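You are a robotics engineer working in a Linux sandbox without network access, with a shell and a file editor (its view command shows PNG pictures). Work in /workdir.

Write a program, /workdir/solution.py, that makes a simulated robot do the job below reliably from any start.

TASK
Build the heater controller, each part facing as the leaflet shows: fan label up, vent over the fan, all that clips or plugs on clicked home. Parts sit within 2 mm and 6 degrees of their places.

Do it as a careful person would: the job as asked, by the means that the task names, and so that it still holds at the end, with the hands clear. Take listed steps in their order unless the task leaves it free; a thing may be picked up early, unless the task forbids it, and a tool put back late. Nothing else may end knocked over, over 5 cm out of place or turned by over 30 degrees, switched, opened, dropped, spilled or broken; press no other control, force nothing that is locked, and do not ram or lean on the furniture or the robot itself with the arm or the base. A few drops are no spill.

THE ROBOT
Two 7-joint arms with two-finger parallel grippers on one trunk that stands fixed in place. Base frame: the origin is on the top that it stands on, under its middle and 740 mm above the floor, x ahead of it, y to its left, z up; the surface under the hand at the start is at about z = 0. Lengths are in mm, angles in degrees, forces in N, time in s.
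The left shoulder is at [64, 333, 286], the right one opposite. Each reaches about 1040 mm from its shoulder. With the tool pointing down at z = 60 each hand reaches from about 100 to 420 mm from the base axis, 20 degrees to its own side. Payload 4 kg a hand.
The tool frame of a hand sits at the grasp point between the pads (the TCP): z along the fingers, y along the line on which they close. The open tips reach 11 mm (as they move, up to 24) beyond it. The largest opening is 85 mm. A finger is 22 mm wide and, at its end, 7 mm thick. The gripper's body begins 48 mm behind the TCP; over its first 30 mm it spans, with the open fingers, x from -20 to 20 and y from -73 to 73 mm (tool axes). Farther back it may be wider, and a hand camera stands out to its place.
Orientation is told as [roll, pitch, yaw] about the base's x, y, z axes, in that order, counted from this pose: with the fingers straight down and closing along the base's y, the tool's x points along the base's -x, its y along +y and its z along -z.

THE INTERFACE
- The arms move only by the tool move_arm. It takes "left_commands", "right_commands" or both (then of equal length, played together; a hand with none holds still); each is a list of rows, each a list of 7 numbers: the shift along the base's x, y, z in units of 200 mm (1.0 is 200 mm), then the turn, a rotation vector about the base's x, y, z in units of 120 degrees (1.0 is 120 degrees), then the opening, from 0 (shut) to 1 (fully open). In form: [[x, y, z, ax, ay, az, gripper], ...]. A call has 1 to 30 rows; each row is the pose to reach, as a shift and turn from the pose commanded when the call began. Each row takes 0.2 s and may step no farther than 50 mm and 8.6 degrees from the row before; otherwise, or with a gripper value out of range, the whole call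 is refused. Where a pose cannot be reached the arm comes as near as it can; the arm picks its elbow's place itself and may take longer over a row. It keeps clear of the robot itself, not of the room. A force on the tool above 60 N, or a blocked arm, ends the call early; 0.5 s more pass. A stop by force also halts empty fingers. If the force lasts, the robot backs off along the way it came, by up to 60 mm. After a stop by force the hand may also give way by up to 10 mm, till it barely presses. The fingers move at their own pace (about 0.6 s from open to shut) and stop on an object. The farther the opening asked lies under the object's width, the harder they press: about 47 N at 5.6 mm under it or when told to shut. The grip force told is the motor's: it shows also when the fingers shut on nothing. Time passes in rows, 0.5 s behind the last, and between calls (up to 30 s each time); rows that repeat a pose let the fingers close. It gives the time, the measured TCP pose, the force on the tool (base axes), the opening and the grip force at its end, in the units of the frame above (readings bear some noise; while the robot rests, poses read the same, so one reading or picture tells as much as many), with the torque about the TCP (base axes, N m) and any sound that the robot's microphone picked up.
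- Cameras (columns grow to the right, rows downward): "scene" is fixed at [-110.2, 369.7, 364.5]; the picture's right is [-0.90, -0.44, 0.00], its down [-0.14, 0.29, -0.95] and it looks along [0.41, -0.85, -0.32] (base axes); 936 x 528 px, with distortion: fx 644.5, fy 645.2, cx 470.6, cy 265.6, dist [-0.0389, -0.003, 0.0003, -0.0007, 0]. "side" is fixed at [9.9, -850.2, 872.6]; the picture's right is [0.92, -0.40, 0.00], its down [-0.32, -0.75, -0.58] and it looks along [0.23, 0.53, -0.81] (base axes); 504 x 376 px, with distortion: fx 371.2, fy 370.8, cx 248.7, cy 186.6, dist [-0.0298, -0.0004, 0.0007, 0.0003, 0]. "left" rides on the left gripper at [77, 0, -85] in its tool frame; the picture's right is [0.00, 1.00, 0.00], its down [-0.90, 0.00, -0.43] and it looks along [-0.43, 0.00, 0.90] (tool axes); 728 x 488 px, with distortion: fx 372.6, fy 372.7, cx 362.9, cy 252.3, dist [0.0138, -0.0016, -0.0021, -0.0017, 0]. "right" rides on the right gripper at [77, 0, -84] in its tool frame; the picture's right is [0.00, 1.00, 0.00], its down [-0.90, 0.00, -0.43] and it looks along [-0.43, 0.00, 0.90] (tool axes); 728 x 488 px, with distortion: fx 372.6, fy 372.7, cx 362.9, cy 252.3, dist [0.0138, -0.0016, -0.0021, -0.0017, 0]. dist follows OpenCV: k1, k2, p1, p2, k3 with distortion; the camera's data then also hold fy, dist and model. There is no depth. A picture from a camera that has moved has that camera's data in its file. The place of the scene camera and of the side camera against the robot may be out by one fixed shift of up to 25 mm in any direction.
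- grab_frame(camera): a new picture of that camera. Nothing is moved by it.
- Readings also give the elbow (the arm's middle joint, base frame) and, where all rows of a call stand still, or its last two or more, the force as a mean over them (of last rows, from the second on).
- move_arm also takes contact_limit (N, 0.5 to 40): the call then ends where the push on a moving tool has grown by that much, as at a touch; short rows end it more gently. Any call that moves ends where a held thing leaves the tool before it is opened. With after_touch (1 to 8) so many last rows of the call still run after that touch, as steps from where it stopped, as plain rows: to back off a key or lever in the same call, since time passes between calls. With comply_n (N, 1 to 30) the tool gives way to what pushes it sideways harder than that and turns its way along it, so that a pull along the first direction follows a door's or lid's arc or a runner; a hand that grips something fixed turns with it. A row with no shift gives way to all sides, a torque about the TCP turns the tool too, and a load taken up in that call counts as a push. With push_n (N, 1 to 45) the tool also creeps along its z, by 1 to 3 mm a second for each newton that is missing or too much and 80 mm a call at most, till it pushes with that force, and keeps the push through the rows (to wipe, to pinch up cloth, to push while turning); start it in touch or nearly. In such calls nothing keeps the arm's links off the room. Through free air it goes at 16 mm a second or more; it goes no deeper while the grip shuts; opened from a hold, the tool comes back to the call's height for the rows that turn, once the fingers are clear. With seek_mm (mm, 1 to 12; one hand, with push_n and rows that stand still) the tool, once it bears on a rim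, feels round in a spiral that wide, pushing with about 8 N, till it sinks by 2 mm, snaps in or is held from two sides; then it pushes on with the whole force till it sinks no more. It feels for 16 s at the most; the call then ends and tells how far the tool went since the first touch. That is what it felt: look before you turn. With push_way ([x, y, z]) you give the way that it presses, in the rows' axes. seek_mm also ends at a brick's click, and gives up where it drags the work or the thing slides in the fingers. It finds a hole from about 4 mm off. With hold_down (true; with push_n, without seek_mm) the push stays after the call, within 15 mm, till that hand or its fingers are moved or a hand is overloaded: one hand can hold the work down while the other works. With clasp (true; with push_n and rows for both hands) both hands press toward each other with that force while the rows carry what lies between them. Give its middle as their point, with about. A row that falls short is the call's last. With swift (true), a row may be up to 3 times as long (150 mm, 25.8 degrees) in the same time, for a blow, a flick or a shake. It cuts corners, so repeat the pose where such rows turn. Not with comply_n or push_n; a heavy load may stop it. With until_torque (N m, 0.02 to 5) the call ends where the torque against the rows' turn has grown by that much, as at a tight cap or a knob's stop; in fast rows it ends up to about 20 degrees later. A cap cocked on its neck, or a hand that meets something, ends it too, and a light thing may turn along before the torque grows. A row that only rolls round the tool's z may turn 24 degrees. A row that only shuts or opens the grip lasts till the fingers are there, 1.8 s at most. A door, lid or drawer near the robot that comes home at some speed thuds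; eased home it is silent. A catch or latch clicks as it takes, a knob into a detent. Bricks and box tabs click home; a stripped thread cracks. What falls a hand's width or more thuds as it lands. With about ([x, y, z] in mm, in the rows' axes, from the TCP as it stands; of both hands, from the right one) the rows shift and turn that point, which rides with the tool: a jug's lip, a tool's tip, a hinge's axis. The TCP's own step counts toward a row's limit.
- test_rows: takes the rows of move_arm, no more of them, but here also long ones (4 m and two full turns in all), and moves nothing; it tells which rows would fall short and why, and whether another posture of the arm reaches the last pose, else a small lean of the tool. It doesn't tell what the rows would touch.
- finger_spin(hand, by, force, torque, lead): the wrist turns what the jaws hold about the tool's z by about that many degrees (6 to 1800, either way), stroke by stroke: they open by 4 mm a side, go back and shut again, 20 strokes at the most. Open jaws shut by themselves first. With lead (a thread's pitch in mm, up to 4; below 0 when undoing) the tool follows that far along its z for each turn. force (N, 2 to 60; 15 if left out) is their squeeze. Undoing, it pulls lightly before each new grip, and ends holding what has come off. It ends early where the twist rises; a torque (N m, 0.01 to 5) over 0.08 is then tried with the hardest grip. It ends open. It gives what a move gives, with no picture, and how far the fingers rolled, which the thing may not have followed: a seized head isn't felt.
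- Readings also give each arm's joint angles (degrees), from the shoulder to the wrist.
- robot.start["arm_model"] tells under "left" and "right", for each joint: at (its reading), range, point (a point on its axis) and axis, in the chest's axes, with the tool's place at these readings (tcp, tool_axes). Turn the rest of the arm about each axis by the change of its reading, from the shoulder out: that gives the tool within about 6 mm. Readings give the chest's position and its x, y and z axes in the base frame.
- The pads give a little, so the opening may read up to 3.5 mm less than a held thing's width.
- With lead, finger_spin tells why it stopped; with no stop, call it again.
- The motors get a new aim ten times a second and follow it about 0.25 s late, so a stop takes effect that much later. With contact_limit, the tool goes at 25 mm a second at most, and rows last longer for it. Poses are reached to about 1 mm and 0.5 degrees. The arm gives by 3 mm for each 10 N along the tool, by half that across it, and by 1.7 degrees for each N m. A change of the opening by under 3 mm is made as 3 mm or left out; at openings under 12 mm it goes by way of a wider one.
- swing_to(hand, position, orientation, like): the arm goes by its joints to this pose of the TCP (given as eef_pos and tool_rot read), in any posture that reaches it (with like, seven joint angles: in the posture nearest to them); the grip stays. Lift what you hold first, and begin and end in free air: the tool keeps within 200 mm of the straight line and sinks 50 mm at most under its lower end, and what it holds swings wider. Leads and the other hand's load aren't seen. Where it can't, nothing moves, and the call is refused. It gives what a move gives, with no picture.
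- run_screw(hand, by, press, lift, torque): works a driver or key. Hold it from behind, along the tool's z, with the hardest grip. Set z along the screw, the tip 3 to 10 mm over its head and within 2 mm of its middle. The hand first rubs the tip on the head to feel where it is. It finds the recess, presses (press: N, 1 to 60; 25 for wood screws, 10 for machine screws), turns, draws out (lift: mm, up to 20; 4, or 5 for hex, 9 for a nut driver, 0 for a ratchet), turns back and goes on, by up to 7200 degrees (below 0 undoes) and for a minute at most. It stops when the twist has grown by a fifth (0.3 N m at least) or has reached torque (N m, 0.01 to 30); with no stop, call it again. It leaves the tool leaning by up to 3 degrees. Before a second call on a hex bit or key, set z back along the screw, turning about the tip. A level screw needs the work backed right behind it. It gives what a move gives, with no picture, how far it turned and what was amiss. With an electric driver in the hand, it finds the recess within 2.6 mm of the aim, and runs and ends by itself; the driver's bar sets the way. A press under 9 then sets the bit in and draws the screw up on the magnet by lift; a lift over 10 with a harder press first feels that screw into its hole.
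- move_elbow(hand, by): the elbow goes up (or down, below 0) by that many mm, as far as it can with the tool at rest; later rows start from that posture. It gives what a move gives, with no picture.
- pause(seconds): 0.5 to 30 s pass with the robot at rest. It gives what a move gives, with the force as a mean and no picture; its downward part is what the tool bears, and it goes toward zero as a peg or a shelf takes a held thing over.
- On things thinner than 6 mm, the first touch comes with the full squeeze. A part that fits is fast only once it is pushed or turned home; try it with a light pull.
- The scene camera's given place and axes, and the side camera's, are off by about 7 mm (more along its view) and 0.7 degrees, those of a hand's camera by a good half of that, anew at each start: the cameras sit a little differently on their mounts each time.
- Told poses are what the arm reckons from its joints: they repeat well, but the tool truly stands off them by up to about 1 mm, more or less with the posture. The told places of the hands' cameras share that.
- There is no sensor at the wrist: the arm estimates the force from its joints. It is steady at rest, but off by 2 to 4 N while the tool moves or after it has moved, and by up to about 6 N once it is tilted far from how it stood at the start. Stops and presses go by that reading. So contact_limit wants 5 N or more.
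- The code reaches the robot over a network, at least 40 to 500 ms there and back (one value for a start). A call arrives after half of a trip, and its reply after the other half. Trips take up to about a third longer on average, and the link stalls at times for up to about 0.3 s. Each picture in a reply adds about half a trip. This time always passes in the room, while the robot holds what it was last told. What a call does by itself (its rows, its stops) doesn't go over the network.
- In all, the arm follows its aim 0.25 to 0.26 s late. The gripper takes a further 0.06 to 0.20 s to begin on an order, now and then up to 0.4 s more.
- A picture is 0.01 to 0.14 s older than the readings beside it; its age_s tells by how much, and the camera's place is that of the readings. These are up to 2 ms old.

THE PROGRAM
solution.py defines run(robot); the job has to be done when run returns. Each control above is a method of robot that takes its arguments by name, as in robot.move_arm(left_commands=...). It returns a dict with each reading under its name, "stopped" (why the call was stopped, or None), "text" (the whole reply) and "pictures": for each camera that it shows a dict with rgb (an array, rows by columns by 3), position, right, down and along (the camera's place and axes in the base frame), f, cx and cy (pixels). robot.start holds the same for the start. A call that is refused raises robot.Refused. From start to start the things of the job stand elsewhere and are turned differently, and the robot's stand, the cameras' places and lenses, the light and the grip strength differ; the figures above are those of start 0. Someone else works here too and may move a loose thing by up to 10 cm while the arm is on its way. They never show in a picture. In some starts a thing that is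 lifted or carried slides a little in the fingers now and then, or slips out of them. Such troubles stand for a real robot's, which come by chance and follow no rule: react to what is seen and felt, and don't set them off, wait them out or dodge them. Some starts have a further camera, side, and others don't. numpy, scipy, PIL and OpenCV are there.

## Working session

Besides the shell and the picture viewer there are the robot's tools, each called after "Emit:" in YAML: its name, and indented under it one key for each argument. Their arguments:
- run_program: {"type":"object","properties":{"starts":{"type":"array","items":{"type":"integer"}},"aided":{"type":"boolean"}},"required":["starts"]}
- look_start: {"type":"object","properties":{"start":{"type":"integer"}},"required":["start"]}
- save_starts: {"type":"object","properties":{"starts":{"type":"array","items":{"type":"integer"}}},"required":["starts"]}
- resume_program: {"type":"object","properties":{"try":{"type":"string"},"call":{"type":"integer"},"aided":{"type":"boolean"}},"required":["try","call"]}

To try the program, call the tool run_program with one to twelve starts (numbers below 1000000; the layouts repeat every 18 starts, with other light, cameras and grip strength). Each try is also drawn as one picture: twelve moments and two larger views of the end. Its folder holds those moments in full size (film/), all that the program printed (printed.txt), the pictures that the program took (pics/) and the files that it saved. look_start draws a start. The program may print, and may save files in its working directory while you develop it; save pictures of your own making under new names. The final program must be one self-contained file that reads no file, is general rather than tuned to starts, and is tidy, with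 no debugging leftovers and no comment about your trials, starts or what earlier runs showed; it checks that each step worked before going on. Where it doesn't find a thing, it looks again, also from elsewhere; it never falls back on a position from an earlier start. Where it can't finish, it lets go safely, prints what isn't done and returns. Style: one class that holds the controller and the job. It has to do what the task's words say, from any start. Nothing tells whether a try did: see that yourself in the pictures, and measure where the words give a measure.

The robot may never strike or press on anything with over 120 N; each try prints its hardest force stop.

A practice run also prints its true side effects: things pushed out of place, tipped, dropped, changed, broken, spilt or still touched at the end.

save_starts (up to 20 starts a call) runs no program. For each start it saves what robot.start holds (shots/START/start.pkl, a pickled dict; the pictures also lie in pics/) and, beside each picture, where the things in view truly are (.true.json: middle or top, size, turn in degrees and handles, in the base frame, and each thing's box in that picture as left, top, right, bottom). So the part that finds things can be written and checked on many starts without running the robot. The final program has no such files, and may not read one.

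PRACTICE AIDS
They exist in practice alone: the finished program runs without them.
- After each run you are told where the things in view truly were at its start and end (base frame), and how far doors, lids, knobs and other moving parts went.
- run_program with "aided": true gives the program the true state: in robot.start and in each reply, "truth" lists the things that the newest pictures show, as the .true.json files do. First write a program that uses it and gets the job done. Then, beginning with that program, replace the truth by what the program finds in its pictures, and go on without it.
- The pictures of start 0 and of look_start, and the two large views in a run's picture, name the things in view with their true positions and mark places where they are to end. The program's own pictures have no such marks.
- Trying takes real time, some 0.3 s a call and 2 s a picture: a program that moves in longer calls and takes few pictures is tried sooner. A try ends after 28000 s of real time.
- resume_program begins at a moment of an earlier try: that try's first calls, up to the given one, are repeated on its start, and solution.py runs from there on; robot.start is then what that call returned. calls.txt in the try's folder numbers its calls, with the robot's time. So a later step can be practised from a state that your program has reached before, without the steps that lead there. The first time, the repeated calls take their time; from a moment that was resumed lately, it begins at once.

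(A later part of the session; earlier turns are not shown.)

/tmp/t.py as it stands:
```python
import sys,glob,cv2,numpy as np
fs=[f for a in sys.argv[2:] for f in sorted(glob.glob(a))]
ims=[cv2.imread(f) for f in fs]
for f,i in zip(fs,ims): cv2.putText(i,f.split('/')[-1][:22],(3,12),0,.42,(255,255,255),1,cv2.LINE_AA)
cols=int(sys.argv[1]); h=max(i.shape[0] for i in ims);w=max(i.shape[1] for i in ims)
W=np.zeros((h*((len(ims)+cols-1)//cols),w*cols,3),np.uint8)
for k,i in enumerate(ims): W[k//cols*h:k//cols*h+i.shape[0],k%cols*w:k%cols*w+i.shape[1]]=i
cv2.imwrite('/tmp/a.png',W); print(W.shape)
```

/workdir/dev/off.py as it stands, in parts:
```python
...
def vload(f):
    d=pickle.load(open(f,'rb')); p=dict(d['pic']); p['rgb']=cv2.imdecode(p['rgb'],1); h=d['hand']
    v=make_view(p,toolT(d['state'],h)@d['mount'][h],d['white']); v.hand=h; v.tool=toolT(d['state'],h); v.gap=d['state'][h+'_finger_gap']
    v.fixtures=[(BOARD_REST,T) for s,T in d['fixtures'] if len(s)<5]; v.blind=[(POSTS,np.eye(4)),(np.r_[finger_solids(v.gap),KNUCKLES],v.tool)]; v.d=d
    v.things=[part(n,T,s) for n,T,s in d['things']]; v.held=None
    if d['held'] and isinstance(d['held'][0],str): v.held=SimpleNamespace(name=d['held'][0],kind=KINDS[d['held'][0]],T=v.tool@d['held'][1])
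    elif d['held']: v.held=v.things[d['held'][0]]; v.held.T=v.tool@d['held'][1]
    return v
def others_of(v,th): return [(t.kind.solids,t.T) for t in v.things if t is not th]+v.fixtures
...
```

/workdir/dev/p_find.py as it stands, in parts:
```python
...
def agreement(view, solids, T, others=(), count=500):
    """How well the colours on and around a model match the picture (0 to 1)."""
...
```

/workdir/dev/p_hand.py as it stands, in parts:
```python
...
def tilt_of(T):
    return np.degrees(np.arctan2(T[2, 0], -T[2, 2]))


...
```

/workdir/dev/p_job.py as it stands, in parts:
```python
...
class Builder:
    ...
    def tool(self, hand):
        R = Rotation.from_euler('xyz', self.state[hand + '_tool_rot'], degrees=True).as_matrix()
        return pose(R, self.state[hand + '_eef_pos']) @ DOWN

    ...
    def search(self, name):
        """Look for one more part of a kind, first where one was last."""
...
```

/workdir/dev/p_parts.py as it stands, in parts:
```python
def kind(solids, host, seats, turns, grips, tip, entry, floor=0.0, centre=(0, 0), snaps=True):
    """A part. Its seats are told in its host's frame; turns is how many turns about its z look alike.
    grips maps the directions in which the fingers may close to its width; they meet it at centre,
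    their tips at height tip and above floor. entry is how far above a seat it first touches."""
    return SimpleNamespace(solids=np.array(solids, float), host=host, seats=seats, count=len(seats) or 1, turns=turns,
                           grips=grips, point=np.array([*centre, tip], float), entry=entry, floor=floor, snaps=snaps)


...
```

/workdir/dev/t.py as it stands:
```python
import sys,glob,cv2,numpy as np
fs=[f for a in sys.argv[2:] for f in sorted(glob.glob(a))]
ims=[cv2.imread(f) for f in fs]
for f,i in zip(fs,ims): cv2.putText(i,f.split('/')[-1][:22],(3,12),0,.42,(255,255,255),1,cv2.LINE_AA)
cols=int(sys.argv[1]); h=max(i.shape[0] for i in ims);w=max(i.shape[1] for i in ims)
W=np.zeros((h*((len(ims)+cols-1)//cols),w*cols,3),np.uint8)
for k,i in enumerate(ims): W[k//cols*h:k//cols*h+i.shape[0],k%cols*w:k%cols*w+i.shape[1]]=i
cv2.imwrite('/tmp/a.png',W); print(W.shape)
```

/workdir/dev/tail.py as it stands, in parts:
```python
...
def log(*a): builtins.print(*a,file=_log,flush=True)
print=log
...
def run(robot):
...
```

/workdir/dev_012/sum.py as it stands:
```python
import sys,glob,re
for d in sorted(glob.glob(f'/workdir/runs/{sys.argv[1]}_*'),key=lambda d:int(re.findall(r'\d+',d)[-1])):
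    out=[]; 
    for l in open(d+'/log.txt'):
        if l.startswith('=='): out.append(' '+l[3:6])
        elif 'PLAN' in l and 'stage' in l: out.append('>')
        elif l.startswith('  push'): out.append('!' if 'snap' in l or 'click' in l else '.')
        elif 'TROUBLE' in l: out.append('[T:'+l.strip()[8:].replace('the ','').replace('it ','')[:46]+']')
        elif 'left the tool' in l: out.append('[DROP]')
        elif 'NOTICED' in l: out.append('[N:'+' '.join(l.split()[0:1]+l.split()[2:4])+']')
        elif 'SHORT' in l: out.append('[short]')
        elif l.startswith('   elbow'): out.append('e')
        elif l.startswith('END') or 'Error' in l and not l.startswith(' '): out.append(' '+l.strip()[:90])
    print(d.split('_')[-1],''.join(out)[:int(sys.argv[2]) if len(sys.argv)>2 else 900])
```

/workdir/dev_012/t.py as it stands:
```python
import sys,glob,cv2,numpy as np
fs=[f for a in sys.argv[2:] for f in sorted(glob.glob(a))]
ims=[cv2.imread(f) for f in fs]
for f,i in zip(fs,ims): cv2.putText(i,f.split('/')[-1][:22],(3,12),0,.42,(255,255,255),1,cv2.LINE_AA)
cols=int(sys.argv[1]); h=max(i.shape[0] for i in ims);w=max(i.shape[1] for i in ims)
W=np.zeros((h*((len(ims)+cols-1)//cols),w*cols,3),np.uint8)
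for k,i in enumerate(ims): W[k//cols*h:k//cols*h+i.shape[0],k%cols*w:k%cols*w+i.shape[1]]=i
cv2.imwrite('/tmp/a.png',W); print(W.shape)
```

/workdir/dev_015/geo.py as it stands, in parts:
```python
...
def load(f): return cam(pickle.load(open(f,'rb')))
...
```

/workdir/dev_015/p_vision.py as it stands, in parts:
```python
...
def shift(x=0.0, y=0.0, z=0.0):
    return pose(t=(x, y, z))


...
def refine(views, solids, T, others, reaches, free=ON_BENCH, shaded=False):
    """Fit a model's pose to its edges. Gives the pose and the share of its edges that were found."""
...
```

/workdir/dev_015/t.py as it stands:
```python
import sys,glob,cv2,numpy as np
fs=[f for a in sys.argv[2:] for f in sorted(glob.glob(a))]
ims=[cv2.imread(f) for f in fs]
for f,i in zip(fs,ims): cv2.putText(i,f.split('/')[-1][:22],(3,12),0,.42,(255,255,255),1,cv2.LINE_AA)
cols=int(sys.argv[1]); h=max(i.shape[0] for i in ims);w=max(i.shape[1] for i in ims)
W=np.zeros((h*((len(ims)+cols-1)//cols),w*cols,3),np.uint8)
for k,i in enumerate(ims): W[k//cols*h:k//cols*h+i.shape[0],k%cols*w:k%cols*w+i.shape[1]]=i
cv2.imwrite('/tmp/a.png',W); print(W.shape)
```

Emit:
run_program:
  starts: [16,17,20,23,25,26,27,33]

```text
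start 16: the program ran to its end; ended at 1198 s after 950 calls; force stops 0; side effects: none; picture: runs/016_start16/film.png
truly, at the start (base frame, mm): controller base middle [330.0, 38.0, 13.0], turned -90.0 degrees; controller board middle [375.0, 200.0, 17.0], turned -90.0 degrees; cooling fan middle [262.0, -133.0, 10.0], turned -157.0 degrees; power module middle [83.0, 78.0, 11.0], turned 78.0 degrees; humidity sensor middle [269.0, -276.0, 12.0], turned -119.0 degrees; board spacer middle [207.0, -19.0, 5.0], turned 43.0 degrees; board spacer middle [515.0, 375.0, 5.0], turned -142.0 degrees; board spacer middle [219.0, 127.0, 5.0], turned 57.0 degrees; board spacer middle [343.0, 386.0, 5.0], turned 35.0 degrees; board clip middle [322.0, 217.0, 6.0], turned -142.0 degrees; board clip middle [435.0, -8.0, 6.0], turned 172.0 degrees; board clip middle [154.0, 69.0, 6.0], turned 11.0 degrees; board clip middle [236.0, 204.0, 6.0], turned 20.0 degrees; relay middle [436.0, 109.0, 8.0], turned -150.0 degrees; relay middle [271.0, 329.0, 8.0], turned 168.0 degrees; radio module middle [269.0, 267.0, 9.0], turned -57.0 degrees
truly, at the end (base frame, mm): controller base middle [332.0, 35.0, 13.0], turned -91.0 degrees; controller board middle [333.0, 63.0, 19.0], turned -91.0 degrees; cooling fan middle [358.0, -24.0, 15.0], turned 179.0 degrees; power module middle [302.0, -11.0, 16.0], turned 89.0 degrees; humidity sensor middle [302.0, -39.0, 17.0], turned -91.0 degrees; board spacer middle [311.0, 18.0, 10.0], turned 156.0 degrees; board spacer middle [353.0, 18.0, 10.0], turned -23.0 degrees; board clip middle [354.0, 108.0, 23.0], turned -158.0 degrees; board clip middle [353.0, 18.0, 23.0], turned -174.0 degrees; board clip middle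 [312.0, 109.0, 23.0], turned 39.0 degrees; board clip middle [311.0, 19.0, 23.0], turned 5.0 degrees; relay middle [333.0, 71.0, 28.0], turned -90.0 degrees; relay middle [333.0, 92.0, 28.0], turned -92.0 degrees; radio module middle [333.0, 51.0, 26.0], turned -90.0 degrees; terminal plug middle [333.0, 32.0, 27.0], turned 89.0 degrees; controller hood middle [332.0, 35.0, 32.0], turned -91.0 degrees

start 17: the program ran to its end; ended at 1050 s after 928 calls; force stops 0; side effects: none; picture: runs/016_start17/film.png
truly, at the start (base frame, mm): controller base middle [308.0, 131.0, 13.0], turned -135.0 degrees; controller board middle [461.0, 224.0, 17.0], turned -142.0 degrees; cooling fan middle [97.0, 90.0, 10.0], turned -70.0 degrees; power module middle [106.0, -7.0, 11.0], turned 49.0 degrees; humidity sensor middle [142.0, 271.0, 12.0], turned 37.0 degrees; board spacer middle [596.0, 391.0, 5.0], turned -14.0 degrees; board spacer middle [440.0, 300.0, 5.0], turned -83.0 degrees; board spacer middle [385.0, 322.0, 5.0], turned -141.0 degrees; board spacer middle [486.0, 474.0, 5.0], turned -21.0 degrees; board clip middle [417.0, 357.0, 6.0], turned -97.0 degrees; board clip middle [345.0, 7.0, 6.0], turned 67.0 degrees; board clip middle [175.0, 129.0, 6.0], turned 17.0 degrees; board clip middle [631.0, 162.0, 6.0], turned 114.0 degrees; relay middle [633.0, 241.0, 8.0], turned 26.0 degrees; relay middle [454.0, 79.0, 8.0], turned -55.0 degrees; radio module middle [310.0, 335.0, 9.0], turned 80.0 degrees
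truly, at the end (base frame, mm): controller base middle [310.0, 133.0, 13.0], turned -136.0 degrees; controller board middle [330.0, 152.0, 19.0], turned -135.0 degrees; cooling fan middle [286.0, 73.0, 15.0], turned -136.0 degrees; power module middle [256.0, 121.0, 16.0], turned 45.0 degrees; humidity sensor middle [236.0, 102.0, 17.0], turned 44.0 degrees; board spacer middle [348.0, 199.0, 10.0], turned -99.0 degrees; board spacer middle [284.0, 136.0, 10.0], turned -173.0 degrees; board clip middle [377.0, 169.0, 23.0], turned -128.0 degrees; board clip middle [347.0, 199.0, 23.0], turned 66.0 degrees; board clip middle [313.0, 106.0, 23.0], turned 2.0 degrees; board clip middle [283.0, 136.0, 23.0], turned 69.0 degrees; relay middle [351.0, 172.0, 28.0], turned -135.0 degrees; relay middle [336.0, 158.0, 28.0], turned -135.0 degrees; radio module middle [321.0, 143.0, 25.0], turned -135.0 degrees; terminal plug middle [308.0, 130.0, 27.0], turned -136.0 degrees; controller hood middle [310.0, 133.0, 32.0], turned -136.0 degrees

start 20: the program ran to its end; ended at 1066 s after 860 calls; force stops 0; side effects: none; picture: runs/016_start20/film.png
truly, at the start (base frame, mm): controller base middle [207.0, 114.0, 13.0], turned -139.0 degrees; controller board middle [400.0, 256.0, 17.0], turned -145.0 degrees; cooling fan middle [152.0, 352.0, 10.0], turned -52.0 degrees; power module middle [-8.0, -88.0, 11.0], turned 170.0 degrees; humidity sensor middle [33.0, 109.0, 12.0], turned 141.0 degrees; board spacer middle [235.0, 329.0, 5.0], turned -17.0 degrees; board spacer middle [99.0, 273.0, 5.0], turned 47.0 degrees; board spacer middle [610.0, 258.0, 5.0], turned -169.0 degrees; board spacer middle [540.0, 165.0, 5.0], turned 115.0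 degrees; board clip middle [351.0, 321.0, 6.0], turned -56.0 degrees; board clip middle [95.0, 47.0, 6.0], turned 17.0 degrees; board clip middle [461.0, 215.0, 6.0], turned 69.0 degrees; board clip middle [255.0, 248.0, 6.0], turned -138.0 degrees; relay middle [456.0, 447.0, 8.0], turned 141.0 degrees; relay middle [296.0, 416.0, 8.0], turned 70.0 degrees; radio module middle [619.0, 130.0, 9.0], turned 64.0 degrees
truly, at the end (base frame, mm): controller base middle [208.0, 118.0, 13.0], turned -138.0 degrees; controller board middle [229.0, 137.0, 19.0], turned -138.0 degrees; cooling fan middle [152.0, 351.0, 10.0], turned -52.0 degrees; power module middle [-8.0, -88.0, 11.0], turned 170.0 degrees; humidity sensor middle [33.0, 109.0, 12.0], turned 141.0 degrees; board spacer middle [248.0, 183.0, 10.0], turned -22.0 degrees; board spacer middle [181.0, 123.0, 10.0], turned 28.0 degrees; board spacer middle [276.0, 151.0, 10.0], turned 157.0 degrees; board spacer middle [209.0, 91.0, 10.0], turned 130.0 degrees; board clip middle [209.0, 91.0, 23.0], turned -120.0 degrees; board clip middle [181.0, 123.0, 23.0], turned -1.0 degrees; board clip middle [276.0, 151.0, 23.0], turned 80.0 degrees; board clip middle [248.0, 182.0, 23.0], turned -143.0 degrees; relay middle [235.0, 143.0, 28.0], turned 42.0 degrees; relay middle [250.0, 156.0, 28.0], turned -138.0 degrees; radio module middle [220.0, 129.0, 25.0], turned -138.0 degrees

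start 23: the program ran to its end; ended at 610 s after 436 calls; force stops 0; side effects: none; picture: runs/016_start23/film.png
truly, at the start (base frame, mm): controller base middle [353.0, -479.0, 13.0], turned -85.0 degrees; controller board middle [279.0, -267.0, 17.0], turned -92.0 degrees; cooling fan middle [136.0, -440.0, 10.0], turned 76.0 degrees; power module middle [204.0, -483.0, 11.0], turned 112.0 degrees; humidity sensor middle [120.0, -712.0, 12.0], turned 67.0 degrees; board spacer middle [341.0, -76.0, 5.0], turned 69.0 degrees; board spacer middle [336.0, -159.0, 5.0], turned -44.0 degrees; board spacer middle [448.0, -227.0, 5.0], turned 107.0 degrees; board spacer middle [484.0, -483.0, 5.0], turned 92.0 degrees; board clip middle [228.0, -536.0, 6.0], turned 13.0 degrees; board clip middle [170.0, -186.0, 6.0], turned -87.0 degrees; board clip middle [377.0, -276.0, 6.0], turned -74.0 degrees; board clip middle [171.0, -294.0, 6.0], turned 174.0 degrees; relay middle [188.0, -544.0, 8.0], turned 25.0 degrees; relay middle [409.0, -606.0, 8.0], turned -159.0 degrees; radio module middle [386.0, -329.0, 9.0], turned 176.0 degrees
truly, at the end (base frame, mm): controller base middle [353.0, -478.0, 13.0], turned -85.0 degrees; controller board middle [350.0, -450.0, 19.0], turned -85.0 degrees; cooling fan middle [136.0, -440.0, 10.0], turned 76.0 degrees; power module middle [204.0, -483.0, 11.0], turned 112.0 degrees; humidity sensor middle [120.0, -712.0, 12.0], turned 67.0 degrees; board spacer middle [376.0, -493.0, 10.0], turned 0.0 degrees; board spacer middle [326.0, -407.0, 10.0], turned -100.0 degrees; board spacer middle [368.0, -404.0, 10.0], turned 81.0 degrees; board spacer middle [334.0, -497.0, 10.0], turned 156.0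 degrees; board clip middle [326.0, -407.0, 23.0], turned 2.0 degrees; board clip middle [377.0, -471.0, 22.0], turned -178.0 degrees; board clip middle [368.0, -404.0, 23.0], turned -101.0 degrees; board clip middle [376.0, -493.0, 23.0], turned 119.0 degrees; relay middle [188.0, -544.0, 8.0], turned 25.0 degrees; relay middle [409.0, -606.0, 8.0], turned -159.0 degrees; radio module middle [386.0, -329.0, 9.0], turned 176.0 degrees

start 25: the program ran to its end; ended at 1264 s after 965 calls; force stops 0; side effects: none; picture: runs/016_start25/film.png
truly, at the start (base frame, mm): controller base middle [275.0, 60.0, 13.0], turned -90.0 degrees; controller board middle [351.0, 276.0, 17.0], turned -77.0 degrees; cooling fan middle [151.0, 77.0, 10.0], turned -92.0 degrees; power module middle [110.0, -48.0, 11.0], turned -167.0 degrees; humidity sensor middle [110.0, -266.0, 12.0], turned 12.0 degrees; board spacer middle [456.0, 368.0, 5.0], turned 57.0 degrees; board spacer middle [276.0, 420.0, 5.0], turned 112.0 degrees; board spacer middle [203.0, 314.0, 5.0], turned 77.0 degrees; board spacer middle [307.0, 193.0, 5.0], turned 11.0 degrees; board clip middle [426.0, 137.0, 6.0], turned -143.0 degrees; board clip middle [297.0, -104.0, 6.0], turned 180.0 degrees; board clip middle [162.0, 137.0, 6.0], turned -139.0 degrees; board clip middle [379.0, 69.0, 6.0], turned -53.0 degrees; relay middle [199.0, 263.0, 8.0], turned 128.0 degrees; relay middle [204.0, 202.0, 8.0], turned -59.0 degrees; radio module middle [144.0, 260.0, 9.0], turned -139.0 degrees
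truly, at the end (base frame, mm): controller base middle [276.0, 59.0, 13.0], turned -90.0 degrees; controller board middle [275.0, 87.0, 19.0], turned -90.0 degrees; cooling fan middle [302.0, 0.0, 15.0], turned -90.0 degrees; power module middle [246.0, 12.0, 16.0], turned -90.0 degrees; humidity sensor middle [245.0, -16.0, 17.0], turned -90.0 degrees; relay middle [276.0, 116.0, 28.0], turned -90.0 degrees; relay middle [275.0, 96.0, 28.0], turned -90.0 degrees; radio module middle [275.0, 75.0, 25.0], turned -91.0 degrees; terminal plug middle [275.0, 57.0, 27.0], turned -91.0 degrees; controller hood middle [276.0, 59.0, 32.0], turned -90.0 degrees; display module middle [276.0, 59.0, 57.0], turned -90.0 degrees; red control knob middle [245.0, -3.0, 56.0], turned -125.0 degrees; red control knob middle [246.0, 121.0, 56.0], turned 51.0 degrees; wiper lid middle [265.0, 580.0, 7.0], turned -90.0 degrees; wiper cup middle [335.0, 655.0, 11.0], turned -90.0 degrees; humidity gauge middle [215.0, 515.0, 9.0], turned -65.0 degrees

start 26: the program ran to its end; ended at 1042 s after 946 calls; force stops 0; side effects: none; picture: runs/016_start26/film.png
truly, at the start (base frame, mm): controller base middle [328.0, 135.0, 13.0], turned -134.0 degrees; controller board middle [477.0, 230.0, 17.0], turned -135.0 degrees; cooling fan middle [107.0, 86.0, 10.0], turned 98.0 degrees; power module middle [167.0, 142.0, 11.0], turned -151.0 degrees; humidity sensor middle [154.0, 208.0, 12.0], turned 147.0 degrees; board spacer middle [562.0, 334.0, 5.0], turned 11.0 degrees; board spacer middle [561.0, 404.0, 5.0], turned 75.0 degrees; board spacer middle [365.0, 390.0, 5.0], turned 68.0 degrees; board spacer middle [193.0, 301.0, 5.0], turned 88.0 degrees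; board clip middle [499.0, 394.0, 6.0], turned 53.0 degrees; board clip middle [375.0, 355.0, 6.0], turned -146.0 degrees; board clip middle [492.0, 517.0, 6.0], turned 158.0 degrees; board clip middle [445.0, 342.0, 6.0], turned 158.0 degrees; relay middle [223.0, 392.0, 8.0], turned -132.0 degrees; relay middle [430.0, 276.0, 8.0], turned 143.0 degrees; radio module middle [197.0, 240.0, 9.0], turned -84.0 degrees
truly, at the end (base frame, mm): controller base middle [331.0, 136.0, 13.0], turned -135.0 degrees; controller board middle [350.0, 157.0, 19.0], turned -135.0 degrees; cooling fan middle [307.0, 77.0, 15.0], turned 44.0 degrees; power module middle [276.0, 125.0, 16.0], turned -135.0 degrees; humidity sensor middle [256.0, 105.0, 17.0], turned -135.0 degrees; board spacer middle [304.0, 140.0, 10.0], turned -22.0 degrees; board spacer middle [368.0, 203.0, 10.0], turned 46.0 degrees; board spacer middle [333.0, 110.0, 10.0], turned 22.0 degrees; board spacer middle [397.0, 173.0, 10.0], turned 68.0 degrees; board clip middle [368.0, 203.0, 23.0], turned 22.0 degrees; board clip middle [397.0, 173.0, 23.0], turned -177.0 degrees; board clip middle [304.0, 139.0, 23.0], turned 112.0 degrees; board clip middle [333.0, 110.0, 23.0], turned 113.0 degrees; relay middle [371.0, 177.0, 28.0], turned -134.0 degrees; relay middle [357.0, 163.0, 28.0], turned -136.0 degrees; radio module middle [342.0, 148.0, 25.0], turned -135.0 degrees

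start 27: the program ran to its end; ended at 1301 s after 918 calls; force stops 0; side effects: none; picture: runs/016_start27/film.png
truly, at the start (base frame, mm): controller base middle [285.0, -441.0, 13.0], turned -84.0 degrees; controller board middle [373.0, -189.0, 17.0], turned -98.0 degrees; cooling fan middle [94.0, -495.0, 10.0], turned 57.0 degrees; power module middle [126.0, -619.0, 11.0], turned -73.0 degrees; humidity sensor middle [422.0, -615.0, 12.0], turned -96.0 degrees; board spacer middle [447.0, -211.0, 5.0], turned 140.0 degrees; board spacer middle [172.0, -220.0, 5.0], turned -162.0 degrees; board spacer middle [167.0, -441.0, 5.0], turned -95.0 degrees; board spacer middle [282.0, -251.0, 5.0], turned -77.0 degrees; board clip middle [174.0, -514.0, 6.0], turned 130.0 degrees; board clip middle [253.0, 8.0, 6.0], turned -128.0 degrees; board clip middle [185.0, -402.0, 6.0], turned 145.0 degrees; board clip middle [448.0, -141.0, 6.0], turned 125.0 degrees; relay middle [399.0, -326.0, 8.0], turned 4.0 degrees; relay middle [106.0, -141.0, 8.0], turned 67.0 degrees; radio module middle [182.0, -176.0, 9.0], turned 74.0 degrees
truly, at the end (base frame, mm): controller base middle [290.0, -442.0, 13.0], turned -85.0 degrees; controller board middle [288.0, -414.0, 19.0], turned -85.0 degrees; cooling fan middle [321.0, -498.0, 15.0], turned 94.0 degrees; power module middle [264.0, -491.0, 16.0], turned -85.0 degrees; humidity sensor middle [266.0, -519.0, 17.0], turned -85.0 degrees; board spacer middle [313.0, -457.0, 10.0], turned 70.0 degrees; board spacer middle [305.0, -367.0, 10.0], turned -159.0 degrees; board spacer middle [270.0, -460.0, 10.0], turned -71.0 degrees; board spacer middle [263.0, -370.0, 10.0], turned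 -77.0 degrees; board clip middle [263.0, -371.0, 23.0], turned 164.0 degrees; board clip middle [270.0, -460.0, 23.0], turned 180.0 degrees; board clip middle [312.0, -457.0, 23.0], turned 84.0 degrees; relay middle [285.0, -385.0, 28.0], turned -85.0 degrees; relay middle [287.0, -405.0, 28.0], turned -85.0 degrees; radio module middle [289.0, -425.0, 26.0], turned -85.0 degrees; terminal plug middle [290.0, -444.0, 26.0], turned 94.0 degrees

start 33: the program ran to its end; ended at 1087 s after 860 calls; force stops 0; side effects: none; picture: runs/016_start33/film.png
truly, at the start (base frame, mm): controller base middle [299.0, -466.0, 13.0], turned -89.0 degrees; controller board middle [387.0, -207.0, 17.0], turned -87.0 degrees; cooling fan middle [137.0, -488.0, 10.0], turned 1.0 degrees; power module middle [54.0, -548.0, 11.0], turned -34.0 degrees; humidity sensor middle [279.0, -828.0, 12.0], turned 7.0 degrees; board spacer middle [309.0, -37.0, 5.0], turned 99.0 degrees; board spacer middle [456.0, -241.0, 5.0], turned 92.0 degrees; board spacer middle [312.0, -196.0, 5.0], turned -115.0 degrees; board spacer middle [154.0, -265.0, 5.0], turned 77.0 degrees; board clip middle [497.0, -215.0, 6.0], turned 111.0 degrees; board clip middle [281.0, -256.0, 6.0], turned 137.0 degrees; board clip middle [252.0, -301.0, 6.0], turned 14.0 degrees; board clip middle [237.0, -348.0, 6.0], turned 7.0 degrees; relay middle [463.0, -393.0, 8.0], turned -85.0 degrees; relay middle [531.0, -173.0, 8.0], turned 11.0 degrees; radio module middle [229.0, -102.0, 9.0], turned 111.0 degrees
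truly, at the end (base frame, mm): controller base middle [300.0, -471.0, 13.0], turned -90.0 degrees; controller board middle [300.0, -443.0, 19.0], turned -90.0 degrees; cooling fan middle [326.0, -530.0, 15.0], turned 0.0 degrees; humidity sensor middle [271.0, -546.0, 17.0], turned 90.0 degrees; board spacer middle [279.0, -398.0, 10.0], turned 25.0 degrees; board spacer middle [321.0, -488.0, 10.0], turned 37.0 degrees; board spacer middle [321.0, -398.0, 10.0], turned -158.0 degrees; board spacer middle [279.0, -488.0, 10.0], turned -15.0 degrees; board clip middle [321.0, -397.0, 23.0], turned 142.0 degrees; board clip middle [279.0, -398.0, 23.0], turned 95.0 degrees; board clip middle [321.0, -487.0, 23.0], turned -45.0 degrees; board clip middle [279.0, -488.0, 23.0], turned 38.0 degrees; relay middle [300.0, -434.0, 28.0], turned -89.0 degrees; relay middle [300.0, -414.0, 28.0], turned -90.0 degrees; radio module middle [300.0, -455.0, 25.0], turned -90.0 degrees; terminal plug middle [300.0, -473.0, 26.0], turned -90.0 degrees
```

```bash
cd /workdir && python3 dev/sum.py 016 700; grep -h "^survey" runs/016_*/log.txt | grep "?" | cut -c1-250
```

```text
start16  spa. spa. spa. spa. boa. cli.! cli.! cli! cli! rel>.! relU>.>..! radU.. plu>.[T:has slid in fingers].U[I:plug 0.60]! fan. sen. pow. hoo.! dis! kno! kno! END t 1198.0 real 1400 calls 950
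start17  spa. spa[DROP][N:spacer 0.74][I:spacer 0.70]. spa. spa. boa. cli.! cli! cli! cli! rel>.U.! rel>.! rad! plu>.! fan. sen. pow>.. hoo.! dis! kno.! kno! END t 1050.4 real 1239 calls 928
start20  spa[I:spacer 0.55][DROP][N:spacer 0.52][I:spacer 0.59]. spa. spa. spa>.. boa. cli.. cli.! cli! cli! rel>.! rel>..! rad>...! plu>.>.[N:plug 0.68][I:plug 0.53][T:has slid in fingers].[I:plug 0.56]! fan>[T:there is no free spot for it]{x5} RuntimeError: the fan: there is no free spot for it END t 1066.2 real 1312 calls 860
start23  spa. spa. spa. spa. boa. cli! cli! cli[DROP][N:clip 0.79][I:clip 0.67]! cliUU[I:clip 0.76][T:there is no way to take there]UU[I:clip 0.76][T:there is no way to take there]UU[I:clip 0.75][T:there is no way to take there]UU[I:clip 0.77][T:there is no way to take there]UU[I:clip 0.74][T:there is no way to take there] RuntimeError: the clip: there is no way to take it there END t 610.4 real 611 calls 436
start25  spa. spa. spa. spa. boa. cli! cli! cli.! cli.! rel>..! rel>.>.! rad>.! plu>.>.! fan. sen. pow. hoo[T:has slid in fingers].[I:hood 0.75]! dis.! kno! kno! END t 1263.6 real 1537 calls 965
start26  spa. spa. spa. spa[DROP][N:spacer 0.75][I:spacer 0.70]. boa. cli! cli! cli! cli.! rel>.! rel>..! rad! plu>.[T:has slid in fingers].[I:plug 0.64][T:has slid in fingers].[I:plug 0.65]! fan. sen. pow. hoo.! dis.! kno! kno! END t 1041.9 real 1524 calls 946
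start27  spa. spa. spa. spa. boa. cli! cli! cli! cli! rel>.>.! rel>.>.! rad.. plu>.[T:has slid in fingers].U[I:plug 0.65]! fan. sen. pow. hoo boa hoo.! dis.! kno! kno! END t 1300.7 real 1622 calls 918
start33  spa. spa. spa[N:spacer 0.74][I:spacer 0.71]. spa. boa. cli! cli! cli! cli! rel>.! rel>.>.! radU! plu>..! fan. sen. pow. hoo.! dis.! kno! kno! END t 1086.8 real 1299 calls 860
survey bas0.75 spa0.62 spa0.59 spa0.57 spa0.47? boa0.65 cli0.85 cli0.85 cli0.82 cli0.80 rel0.73 rel0.71 rad0.63 plu0.58 fan0.72 sen0.71 pow0.69 hoo0.72 dis0.66 kno0.86 kno0.84
```

```bash
cd /workdir && grep -n -A34 "^== fan" runs/016_start20/log.txt | cut -c1-230; echo; grep -n -B8 -A22 "left the tool;" runs/016_start23/log.txt | head -50 | cut -c1-200
```

```text
184:== fan #837 t=1025.2 real=1275
185- PLAN #838 fan right dir=180 tilt=-45 cost=7.6 stage roll 0 [160. 343.  32.] -> [-16. 182.  32.]
186-  v81 refit fan s=0.62 d [ 0.19 -1.24  0.  ] 0.05 z 0.0
187-   test_rows: right hand would fall short: row 7 (row 7: the arm would meet the other arm; short by 16.0 mm and 3.0 degrees; another posture of the arm reaches the last pose)
188-   test_rows: right hand would fall short: row 7 (row 7: the arm would meet the other arm; short by 15.0 mm and 3.0 degrees; another posture of the arm reaches the last pose)
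189-  TROUBLE there is no free spot for it
190-  TROUBLE there is no free spot for it
191-  TROUBLE there is no free spot for it
192-  TROUBLE there is no free spot for it
193-  TROUBLE there is no free spot for it
194-Traceback (most recent call last):
195-  File "solution.py", line 1899, in run
196-    try: b.build()
197-         ~~~~~~~^^
198-  File "solution.py", line 1759, in build
199-    self.fit(*self.open_seats()[0])
200-    ~~~~~~~~^^^^^^^^^^^^^^^^^^^^^^^
201-  File "solution.py", line 1846, in fit
202-    try: super().fit(name,seat)
203-         ~~~~~~~~~~~^^^^^^^^^^^
204-  File "solution.py", line 1751, in fit
205-    raise RuntimeError(f'the {name}: {trouble or "it keeps getting away"}')
206-RuntimeError: the fan: there is no free spot for it
207-
208-   test_rows: right hand would fall short: row 6, 7 (row 6: the arm would meet the other arm; short by 21.0 mm and 0.0 degrees; another posture of the arm reaches the last pose)
209-   test_rows: right hand would fall short: row 6, 7 (row 6: the arm would meet the other arm; short by 21.0 mm and 0.0 degrees; another posture of the arm reaches the last pose)
210-END t 1066.2 real 1312 calls 860

59-  v28 refit assembly s=0.56 d [ 0.17 -0.41 -0.39] 0.14 z 0.83
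60-  push [-0.29 -0.1 ] 6.5:0 3.7:1 -0.9:0 -2.2:2 -2.3:7 -3.0:11<snap> | left [ 0.11 -0.1  -2.98] [-2.  0.  4.]
61-  v29 refit assembly s=0.57 d [-0.01  0.    0.07] -0.05 z 0.9
62-  v29 seated clip q=0.71 a=0.91 [ 0.6 -0.3  0. ] 0.0
63-== clip #252 t=330.8 real=404
64- PLAN #253 clip right dir=330 tilt=-18 cost=3.6 direct spin 0 [ 174. -178.   28.] -> [ 382. -498.   46.]
65-   elbow right t=337.9 [40.7, 27.5, -19.3, 134.7, 15.0, 38.3, -12.4]
66-  v30 refit clip s=0.74 d [ 0.56 -1.72  0.  ] 0.0 z 0.05
67:   #267 t=352.6 {} [380.9, -498.8, 83.4] F [-2.0, 0.8, -1.9] gap 0.0 STOP: stopped in row 16 (right hand): the held thing left the tool; the commanded pose is now the measured one  
68:  TROUBLE the right arm was stopped: stopped in row 16 (right hand): the held thing left the tool; the commanded pose is now the measured one
69-  v31 NOTICED clip 0.79 [ 377. -472.   18.] up [0. 0. 1.]
70-  v34 INSPECT clip 0.67 views 3 [ 377. -472.   17.] up [ 0.1 -0.   1. ] was [0. 0. 1.]
71- PLAN #287 clip right dir=255 tilt=-32 cost=6.1 direct spin 30 [ 178. -295.   28.] -> [ 378. -502.   46.]
72-  v35 refit clip s=0.76 d [ 1.16 -1.39  0.  ] 0.0 z 0.05
73-  v36 held clip slide=-1.3 q=0.60 gap 12.8
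74-  v36 refit assembly s=0.66 d [ 0.49  0.09 -0.02] 0.06 z 0.88
75-  push [-0.31  0.14] 7.0:2 5.7:3 2.4:1 0.3:3 0.2:7 0.1:11 -0.0:16 -0.0:20 -1.0:26<snap> | left [ 0.29  0.04 -0.94] [-1. -1.  0.]
76-  v37 refit assembly s=0.66 d [-0.17  0.77  0.12] 0.05 z 1.0
77-  v37 seated clip q=0.63 a=0.92 [ 0.2  -1.22  0.  ] 0.0
78-== clip #319 t=414.1 real=492
79-   elbow right t=420.6 [-74.9, 25.1, 22.3, 90.4, -10.0, 66.5, -19.5]
80-  UNTWIST left [-81.3, 24.6, 13.2, 90.2, -6.0, 66.1, -84.1] [-88.9, 16.2, 1.7, 79.4, -0.4, 84.5, 0.6]
81-  UNTWIST right [-74.8, 25.1, 22.4, 90.5, -10.0, 66.5, -19.5] [-89.6, 16.2, 0.8, 79.4, -0.3, 84.5, 0.4]
82-   elbow right t=450.0 [-39.2, 26.5, -26.1, 120.4, 19.1, 36.9, 59.7]
83-  v40 INSPECT clip 0.76 views 3 [ 377. -472.   17.] up [ 0.1 -0.   1. ] was [ 0.1 -0.   1. ]
84-  TROUBLE there is no way to take it there
85-  UNTWIST left [-89.9, 24.4, 0.4, 90.0, -0.1, 65.7, 0.2] [-88.8, 16.1, 1.8, 79.4, -0.5, 84.5, 0.6]
86-  UNTWIST right [-93.5, 24.7, -4.9, 89.6, 2.3, 65.9, 77.0] [-87.9, 16.0, 3.1, 79.7, -0.8, 84.2, 1.0]
87-   elbow right t=486.3 [-40.7, 26.9, -27.9, 120.4, 20.1, 37.1, 59.3]
88-  v43 INSPECT clip 0.76 views 3 [ 377. -472.   17.] up [ 0.1 -0.   1. ] was [ 0.1 -0.   1. ]
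89-  TROUBLE there is no way to take it there
90-   elbow right t=492.1 [-31.4, 24.9, -15.2, 120.7, 10.4, 35.5, 69.1]
```

View /workdir/runs/016_start23/film.png

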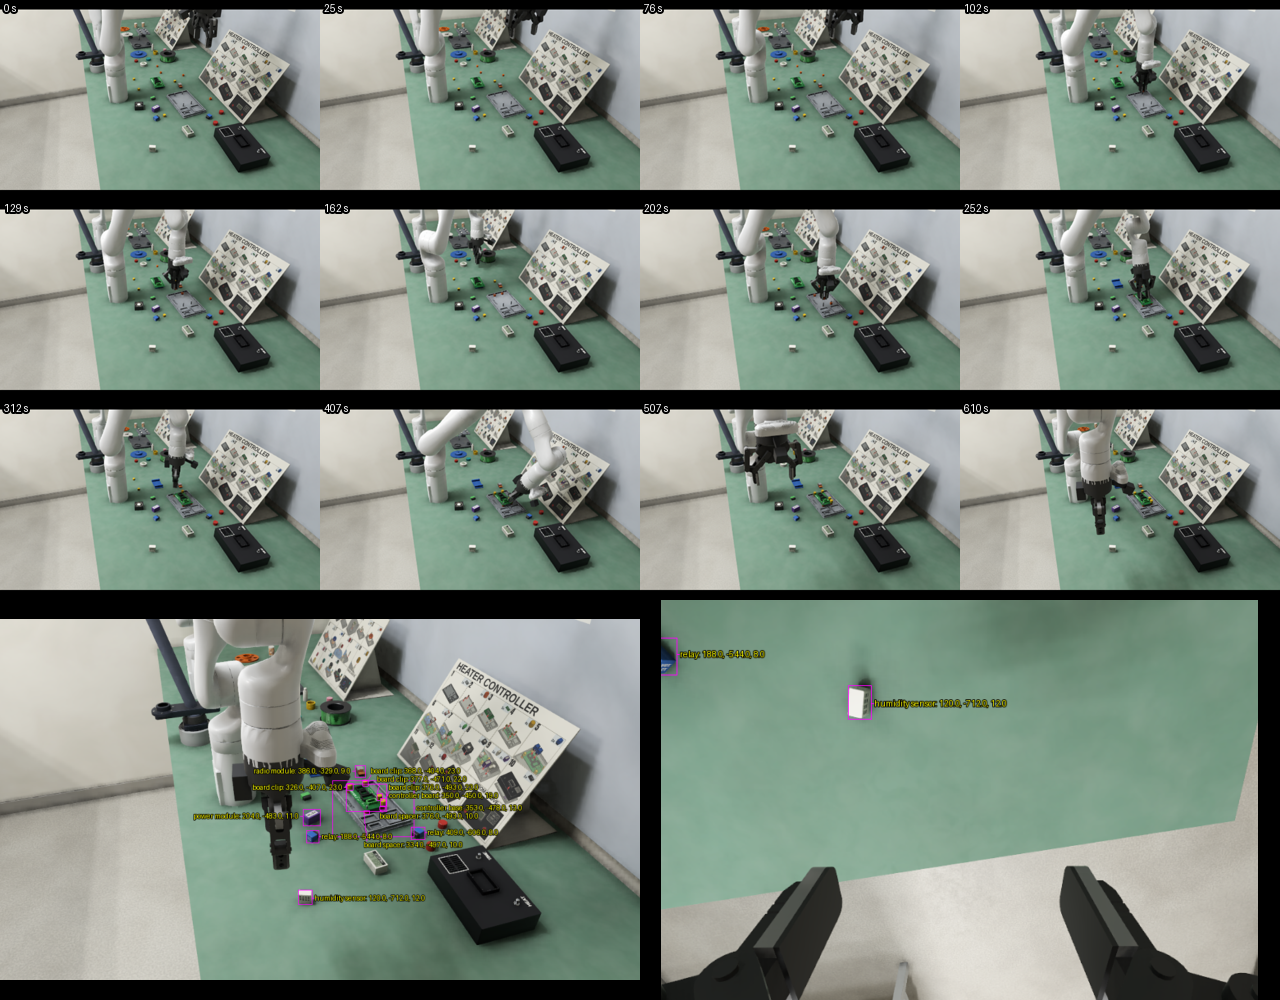

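```bash
cd /workdir && grep -h -B7 "has slid" runs/016_start{16,20,26,27}/log.txt | grep "PLAN\|held\|refit" | cut -c1-150; sed -n 54,58p runs/016_start23/log.txt | cut -c1-170; python3 - <<'E'
import glob,re,subprocess
fs=['runs/016_start23/o040_insp.png','runs/016_start23/o033_insp.png','runs/016_start20/o081_fan.png']
for s in (16,20,26,27):
    L=open(f'/workdir/runs/016_start{s}/log.txt').read().split('\n')
    for i,l in enumerate(L):
        if 'has slid' in l:
            k=int(re.search(r'v(\d+)',L[i-1]).group(1)); fs.append(f'runs/016_start{s}/o{k:03d}_held.png')
print(fs); subprocess.run(['python3','dev/t.py','4']+fs)
E
```

```text
 PLAN #611 plug left dir=270 tilt=0 cost=1.5 direct spin 0 [415. 306.  37.] -> [333.  30.  54.]
  v54 refit plug s=0.66 d [-0.68 -0.06  0.  ] 0.11 z 0.0
  v55 held plug slide=7.2 q=0.63 gap 22.0
 PLAN #759 plug right dir=90 tilt=0 cost=1.5 direct spin 0 [390. 145.  37.] -> [204. 113.  54.]
  v72 refit plug s=0.61 d [-0.37  0.38  0.  ] 3.9 z 0.0
  v73 held plug slide=6.9 q=0.58 gap 22.0
 PLAN #540 plug right dir=270 tilt=45 cost=8.0 stage roll -90 [592. 257.  26.] -> [ 60. 171.  27.]
  v54 refit plug s=0.64 d [0.1  0.12 0.  ] -0.47 z 6.0
 PLAN #563 plug right dir=270 tilt=0 cost=2.1 direct spin -180 [ 41. 156.  37.] -> [326. 131.  54.]
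  v56 refit plug s=0.60 d [0.18 0.33 0.  ] -0.43 z 0.0
  v57 held plug slide=7.0 q=0.62 gap 22.0
 PLAN #606 plug right dir=90 tilt=0 cost=1.2 direct spin 0 [ 25. 155.  37.] -> [326. 131.  54.]
  v62 refit plug s=0.63 d [0.29 0.52 0.  ] 2.58 z 0.0
  v63 held plug slide=6.9 q=0.59 gap 22.0
 PLAN #578 plug right dir=90 tilt=0 cost=2.0 direct spin 0 [398. -49.  37.] -> [ 290. -448.   54.]
  v55 refit plug s=0.62 d [-0.02  0.36  0.  ] -2.95 z 0.0
  v56 held plug slide=6.9 q=0.57 gap 22.1
  v26 seated clip q=0.75 a=0.91 [0.28 0.12 0.  ] 0.0
== clip #220 t=294.5 real=366
 PLAN #221 clip right dir=255 tilt=0 cost=1.0 direct spin 75 [ 227. -535.   29.] -> [ 325. -408.   47.]
  v27 refit clip s=0.72 d [-0.06 -1.11  0.  ] 0.0 z 0.05
  v28 held clip slide=-1.9 q=0.49 gap 12.8
(840, 1680, 3)
['runs/016_start23/o040_insp.png', 'runs/016_start23/o033_insp.png', 'runs/016_start20/o081_fan.png', 'runs/016_start16/o055_held.png', 'runs/016_start20/o073_held.png', 'runs/016_start26/o057_held.png', 'runs/016_start26/o063_held.png', 'runs/016_start27/o056_held.png']
```

View /tmp/a.png

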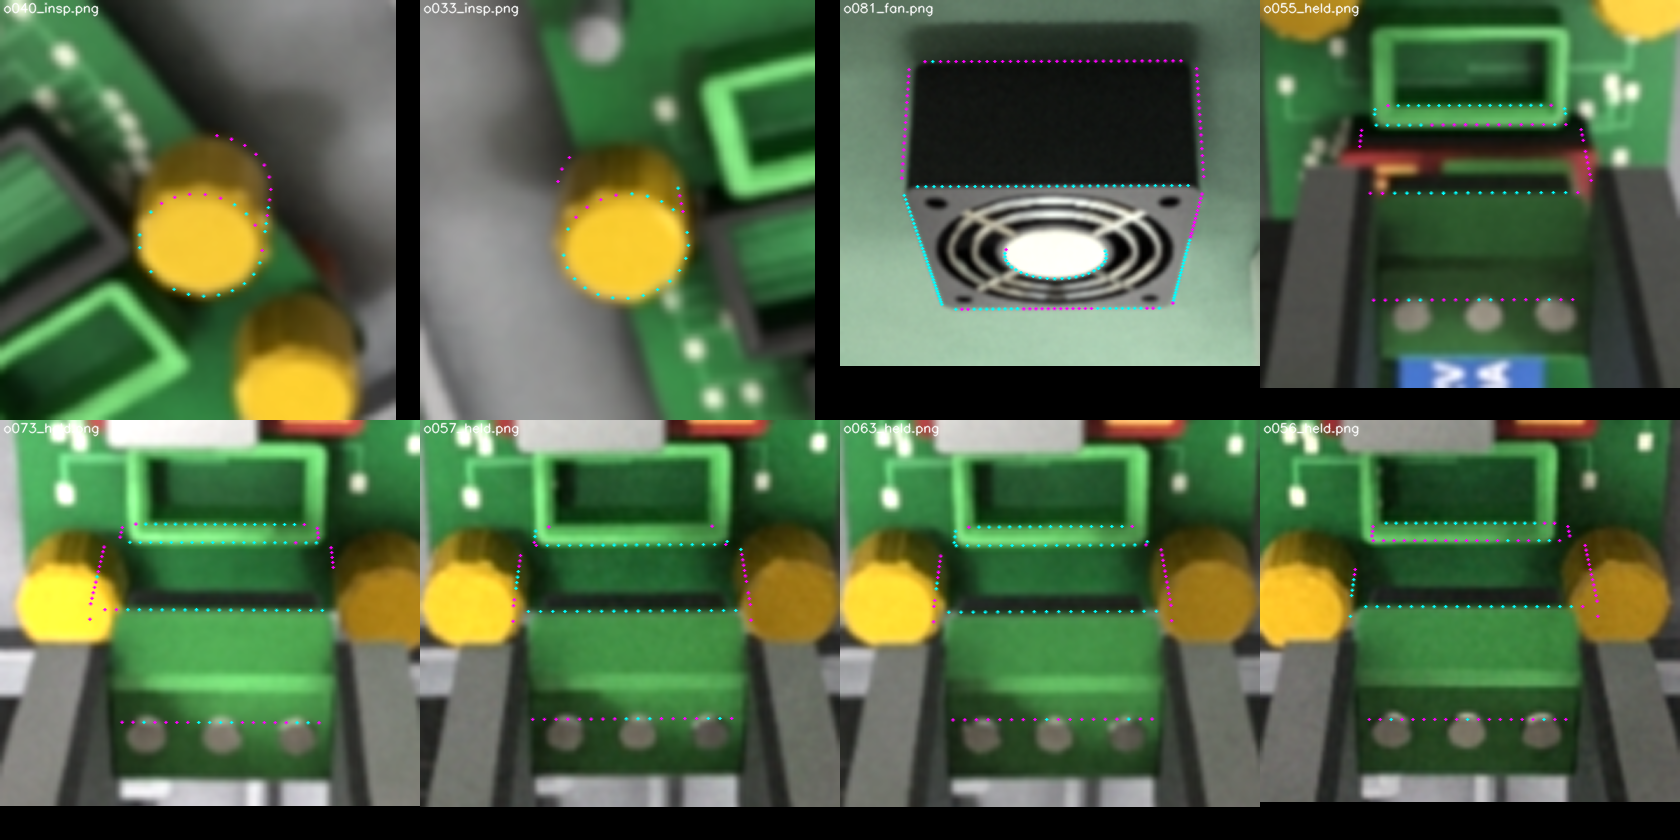

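```bash
cd /workdir && cat > dev/e10.py <<'E'
exec(open('dev/off.py').read())
import re
out=[]
for d in sorted(glob.glob('runs/012_*')+glob.glob('runs/016_*')):
    L=open(d+'/log.txt').read().split('\n')
    for i,l in enumerate(L):
        m=re.match(r'  v(\d+) held (\w+) slide=(\S+) q=(\S+)',l)
        if not m: continue
        v=vload(f'{d}/v{int(m[1]):03d}.pkl'); h=v.held; o=others_of(v,None)
        free=np.c_[v.tool[:3,:2].T,np.zeros((2,3))]; C=[]
        for s in (0,-3,3,-6,6):
            T,q=refine([v],h.kind.solids,shift(*(s*v.tool[:3,0]))@h.T,o,(5,2.5,2),free,True)
            C.append((float((T-h.T)[:3,3]@v.tool[:3,0]),q,agreement(v,h.kind.solids,T,o,1500),float((T-h.T)[:3,3]@v.tool[:3,1])))
        push=next((x for x in L[i+1:i+5] if x.startswith('  push')),'')
        out.append((d[5:],int(m[1]),m[2],round(tilt_of(v.tool)),np.array(C),push))
pickle.dump(out,open('/tmp/held.pkl','wb'))
E
time python3 dev/e10.py; python3 - <<'E'
import pickle,numpy as np,collections
np.set_printoptions(precision=2,suppress=True,linewidth=220)
D=pickle.load(open('/tmp/held.pkl','rb')); print(len(D))
by=collections.defaultdict(list)
for d,k,n,t,C,p in D:
    old=C[np.argmax(C[:,1]+.08*(np.hypot(C[:,0],C[:,3])<2))]
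    by[n].append(old)
    if not -2.1<old[0]<1.2 or old[1]<.22: print(d,k,n,t,' | '.join(f'{c[0]:.1f} q{c[1]:.2f} a{c[2]:.2f}' for c in C))
for n,v in by.items():
    v=np.array(v); v=v[(v[:,0]>-2.1)&(v[:,0]<1.2)]; print(n,len(v),'slide',np.percentile(v[:,0],[0,50,100]),'q',np.percentile(v[:,1],[0,50]),'a',np.percentile(v[:,2],[0,50]))
E
```

```text
276
012_start5 49 relay 0 1.5 q0.36 a0.44 | -1.9 q0.04 a0.29 | 2.8 q0.37 a0.51 | -4.5 q0.15 a0.26 | 6.1 q0.15 a0.61
012_start7 16 spacer 0 0.9 q0.42 a0.52 | -1.8 q0.08 a0.44 | 1.6 q0.43 a0.50 | -5.4 q0.17 a0.27 | 7.0 q0.29 a0.22
012_start8 28 clip 0 -0.0 q0.38 a0.64 | -0.0 q0.34 a0.64 | 1.4 q0.40 a0.58 | -5.7 q0.12 a0.44 | 7.2 q0.28 a0.09
016_start16 55 plug 0 -0.8 q0.42 a0.48 | -3.6 q0.11 a0.42 | 3.1 q0.29 a0.34 | -4.9 q0.10 a0.41 | 7.2 q0.63 a0.24
016_start20 73 plug 0 -0.7 q0.44 a0.58 | -3.2 q0.31 a0.38 | 3.6 q0.08 a0.70 | -5.1 q0.17 a0.32 | 6.9 q0.58 a0.74
016_start25 71 hood 0 1.3 q0.42 a0.87 | -3.6 q0.13 a0.78 | 1.3 q0.42 a0.88 | -5.7 q0.20 a0.76 | 6.4 q0.10 a0.85
016_start26 57 plug 0 -0.9 q0.44 a0.53 | -3.4 q0.07 a0.36 | 3.5 q0.17 a0.64 | -5.1 q0.13 a0.30 | 7.0 q0.62 a0.75
016_start26 63 plug 0 -1.3 q0.45 a0.52 | -1.3 q0.45 a0.52 | -0.1 q0.31 a0.55 | -4.5 q0.08 a0.34 | 6.9 q0.59 a0.73
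016_start27 56 plug 0 -0.6 q0.45 a0.42 | -3.0 q0.30 a0.30 | 3.8 q0.29 a0.54 | -4.4 q0.11 a0.29 | 6.9 q0.57 a0.64
spacer 62 slide [-1.53 -0.4   1.03] q [0.39 0.55] a [0.34 0.46]
board 14 slide [-0.77 -0.12  0.5 ] q [0.31 0.48] a [0.68 0.76]
clip 57 slide [-2.1  -0.7   0.27] q [0.31 0.42] a [0.26 0.51]
relay 26 slide [-1.01 -0.22  0.66] q [0.34 0.52] a [0.34 0.44]
radio 15 slide [-0.76 -0.1   0.89] q [0.57 0.69] a [0.58 0.73]
plug 13 slide [-1.44 -0.93  0.77] q [0.4  0.46] a [0.42 0.53]
fan 12 slide [-0.27  0.03  1.18] q [0.5  0.64] a [0.68 0.78]
sensor 12 slide [-1.06 -0.59  0.28] q [0.43 0.73] a [0.44 0.64]
power 12 slide [-0.81  0.05  0.8 ] q [0.47 0.56] a [0.24 0.53]
hood 11 slide [-0.83  0.11  1.16] q [0.39 0.45] a [0.82 0.88]
display 11 slide [-0.68 -0.26  0.37] q [0.65 0.79] a [0.59 0.73]
knob 22 slide [-1.63 -0.74  0.55] q [0.27 0.38] a [0.24 0.74]
real	0m54.012s
user	0m54.626s
sys	0m0.480s
```

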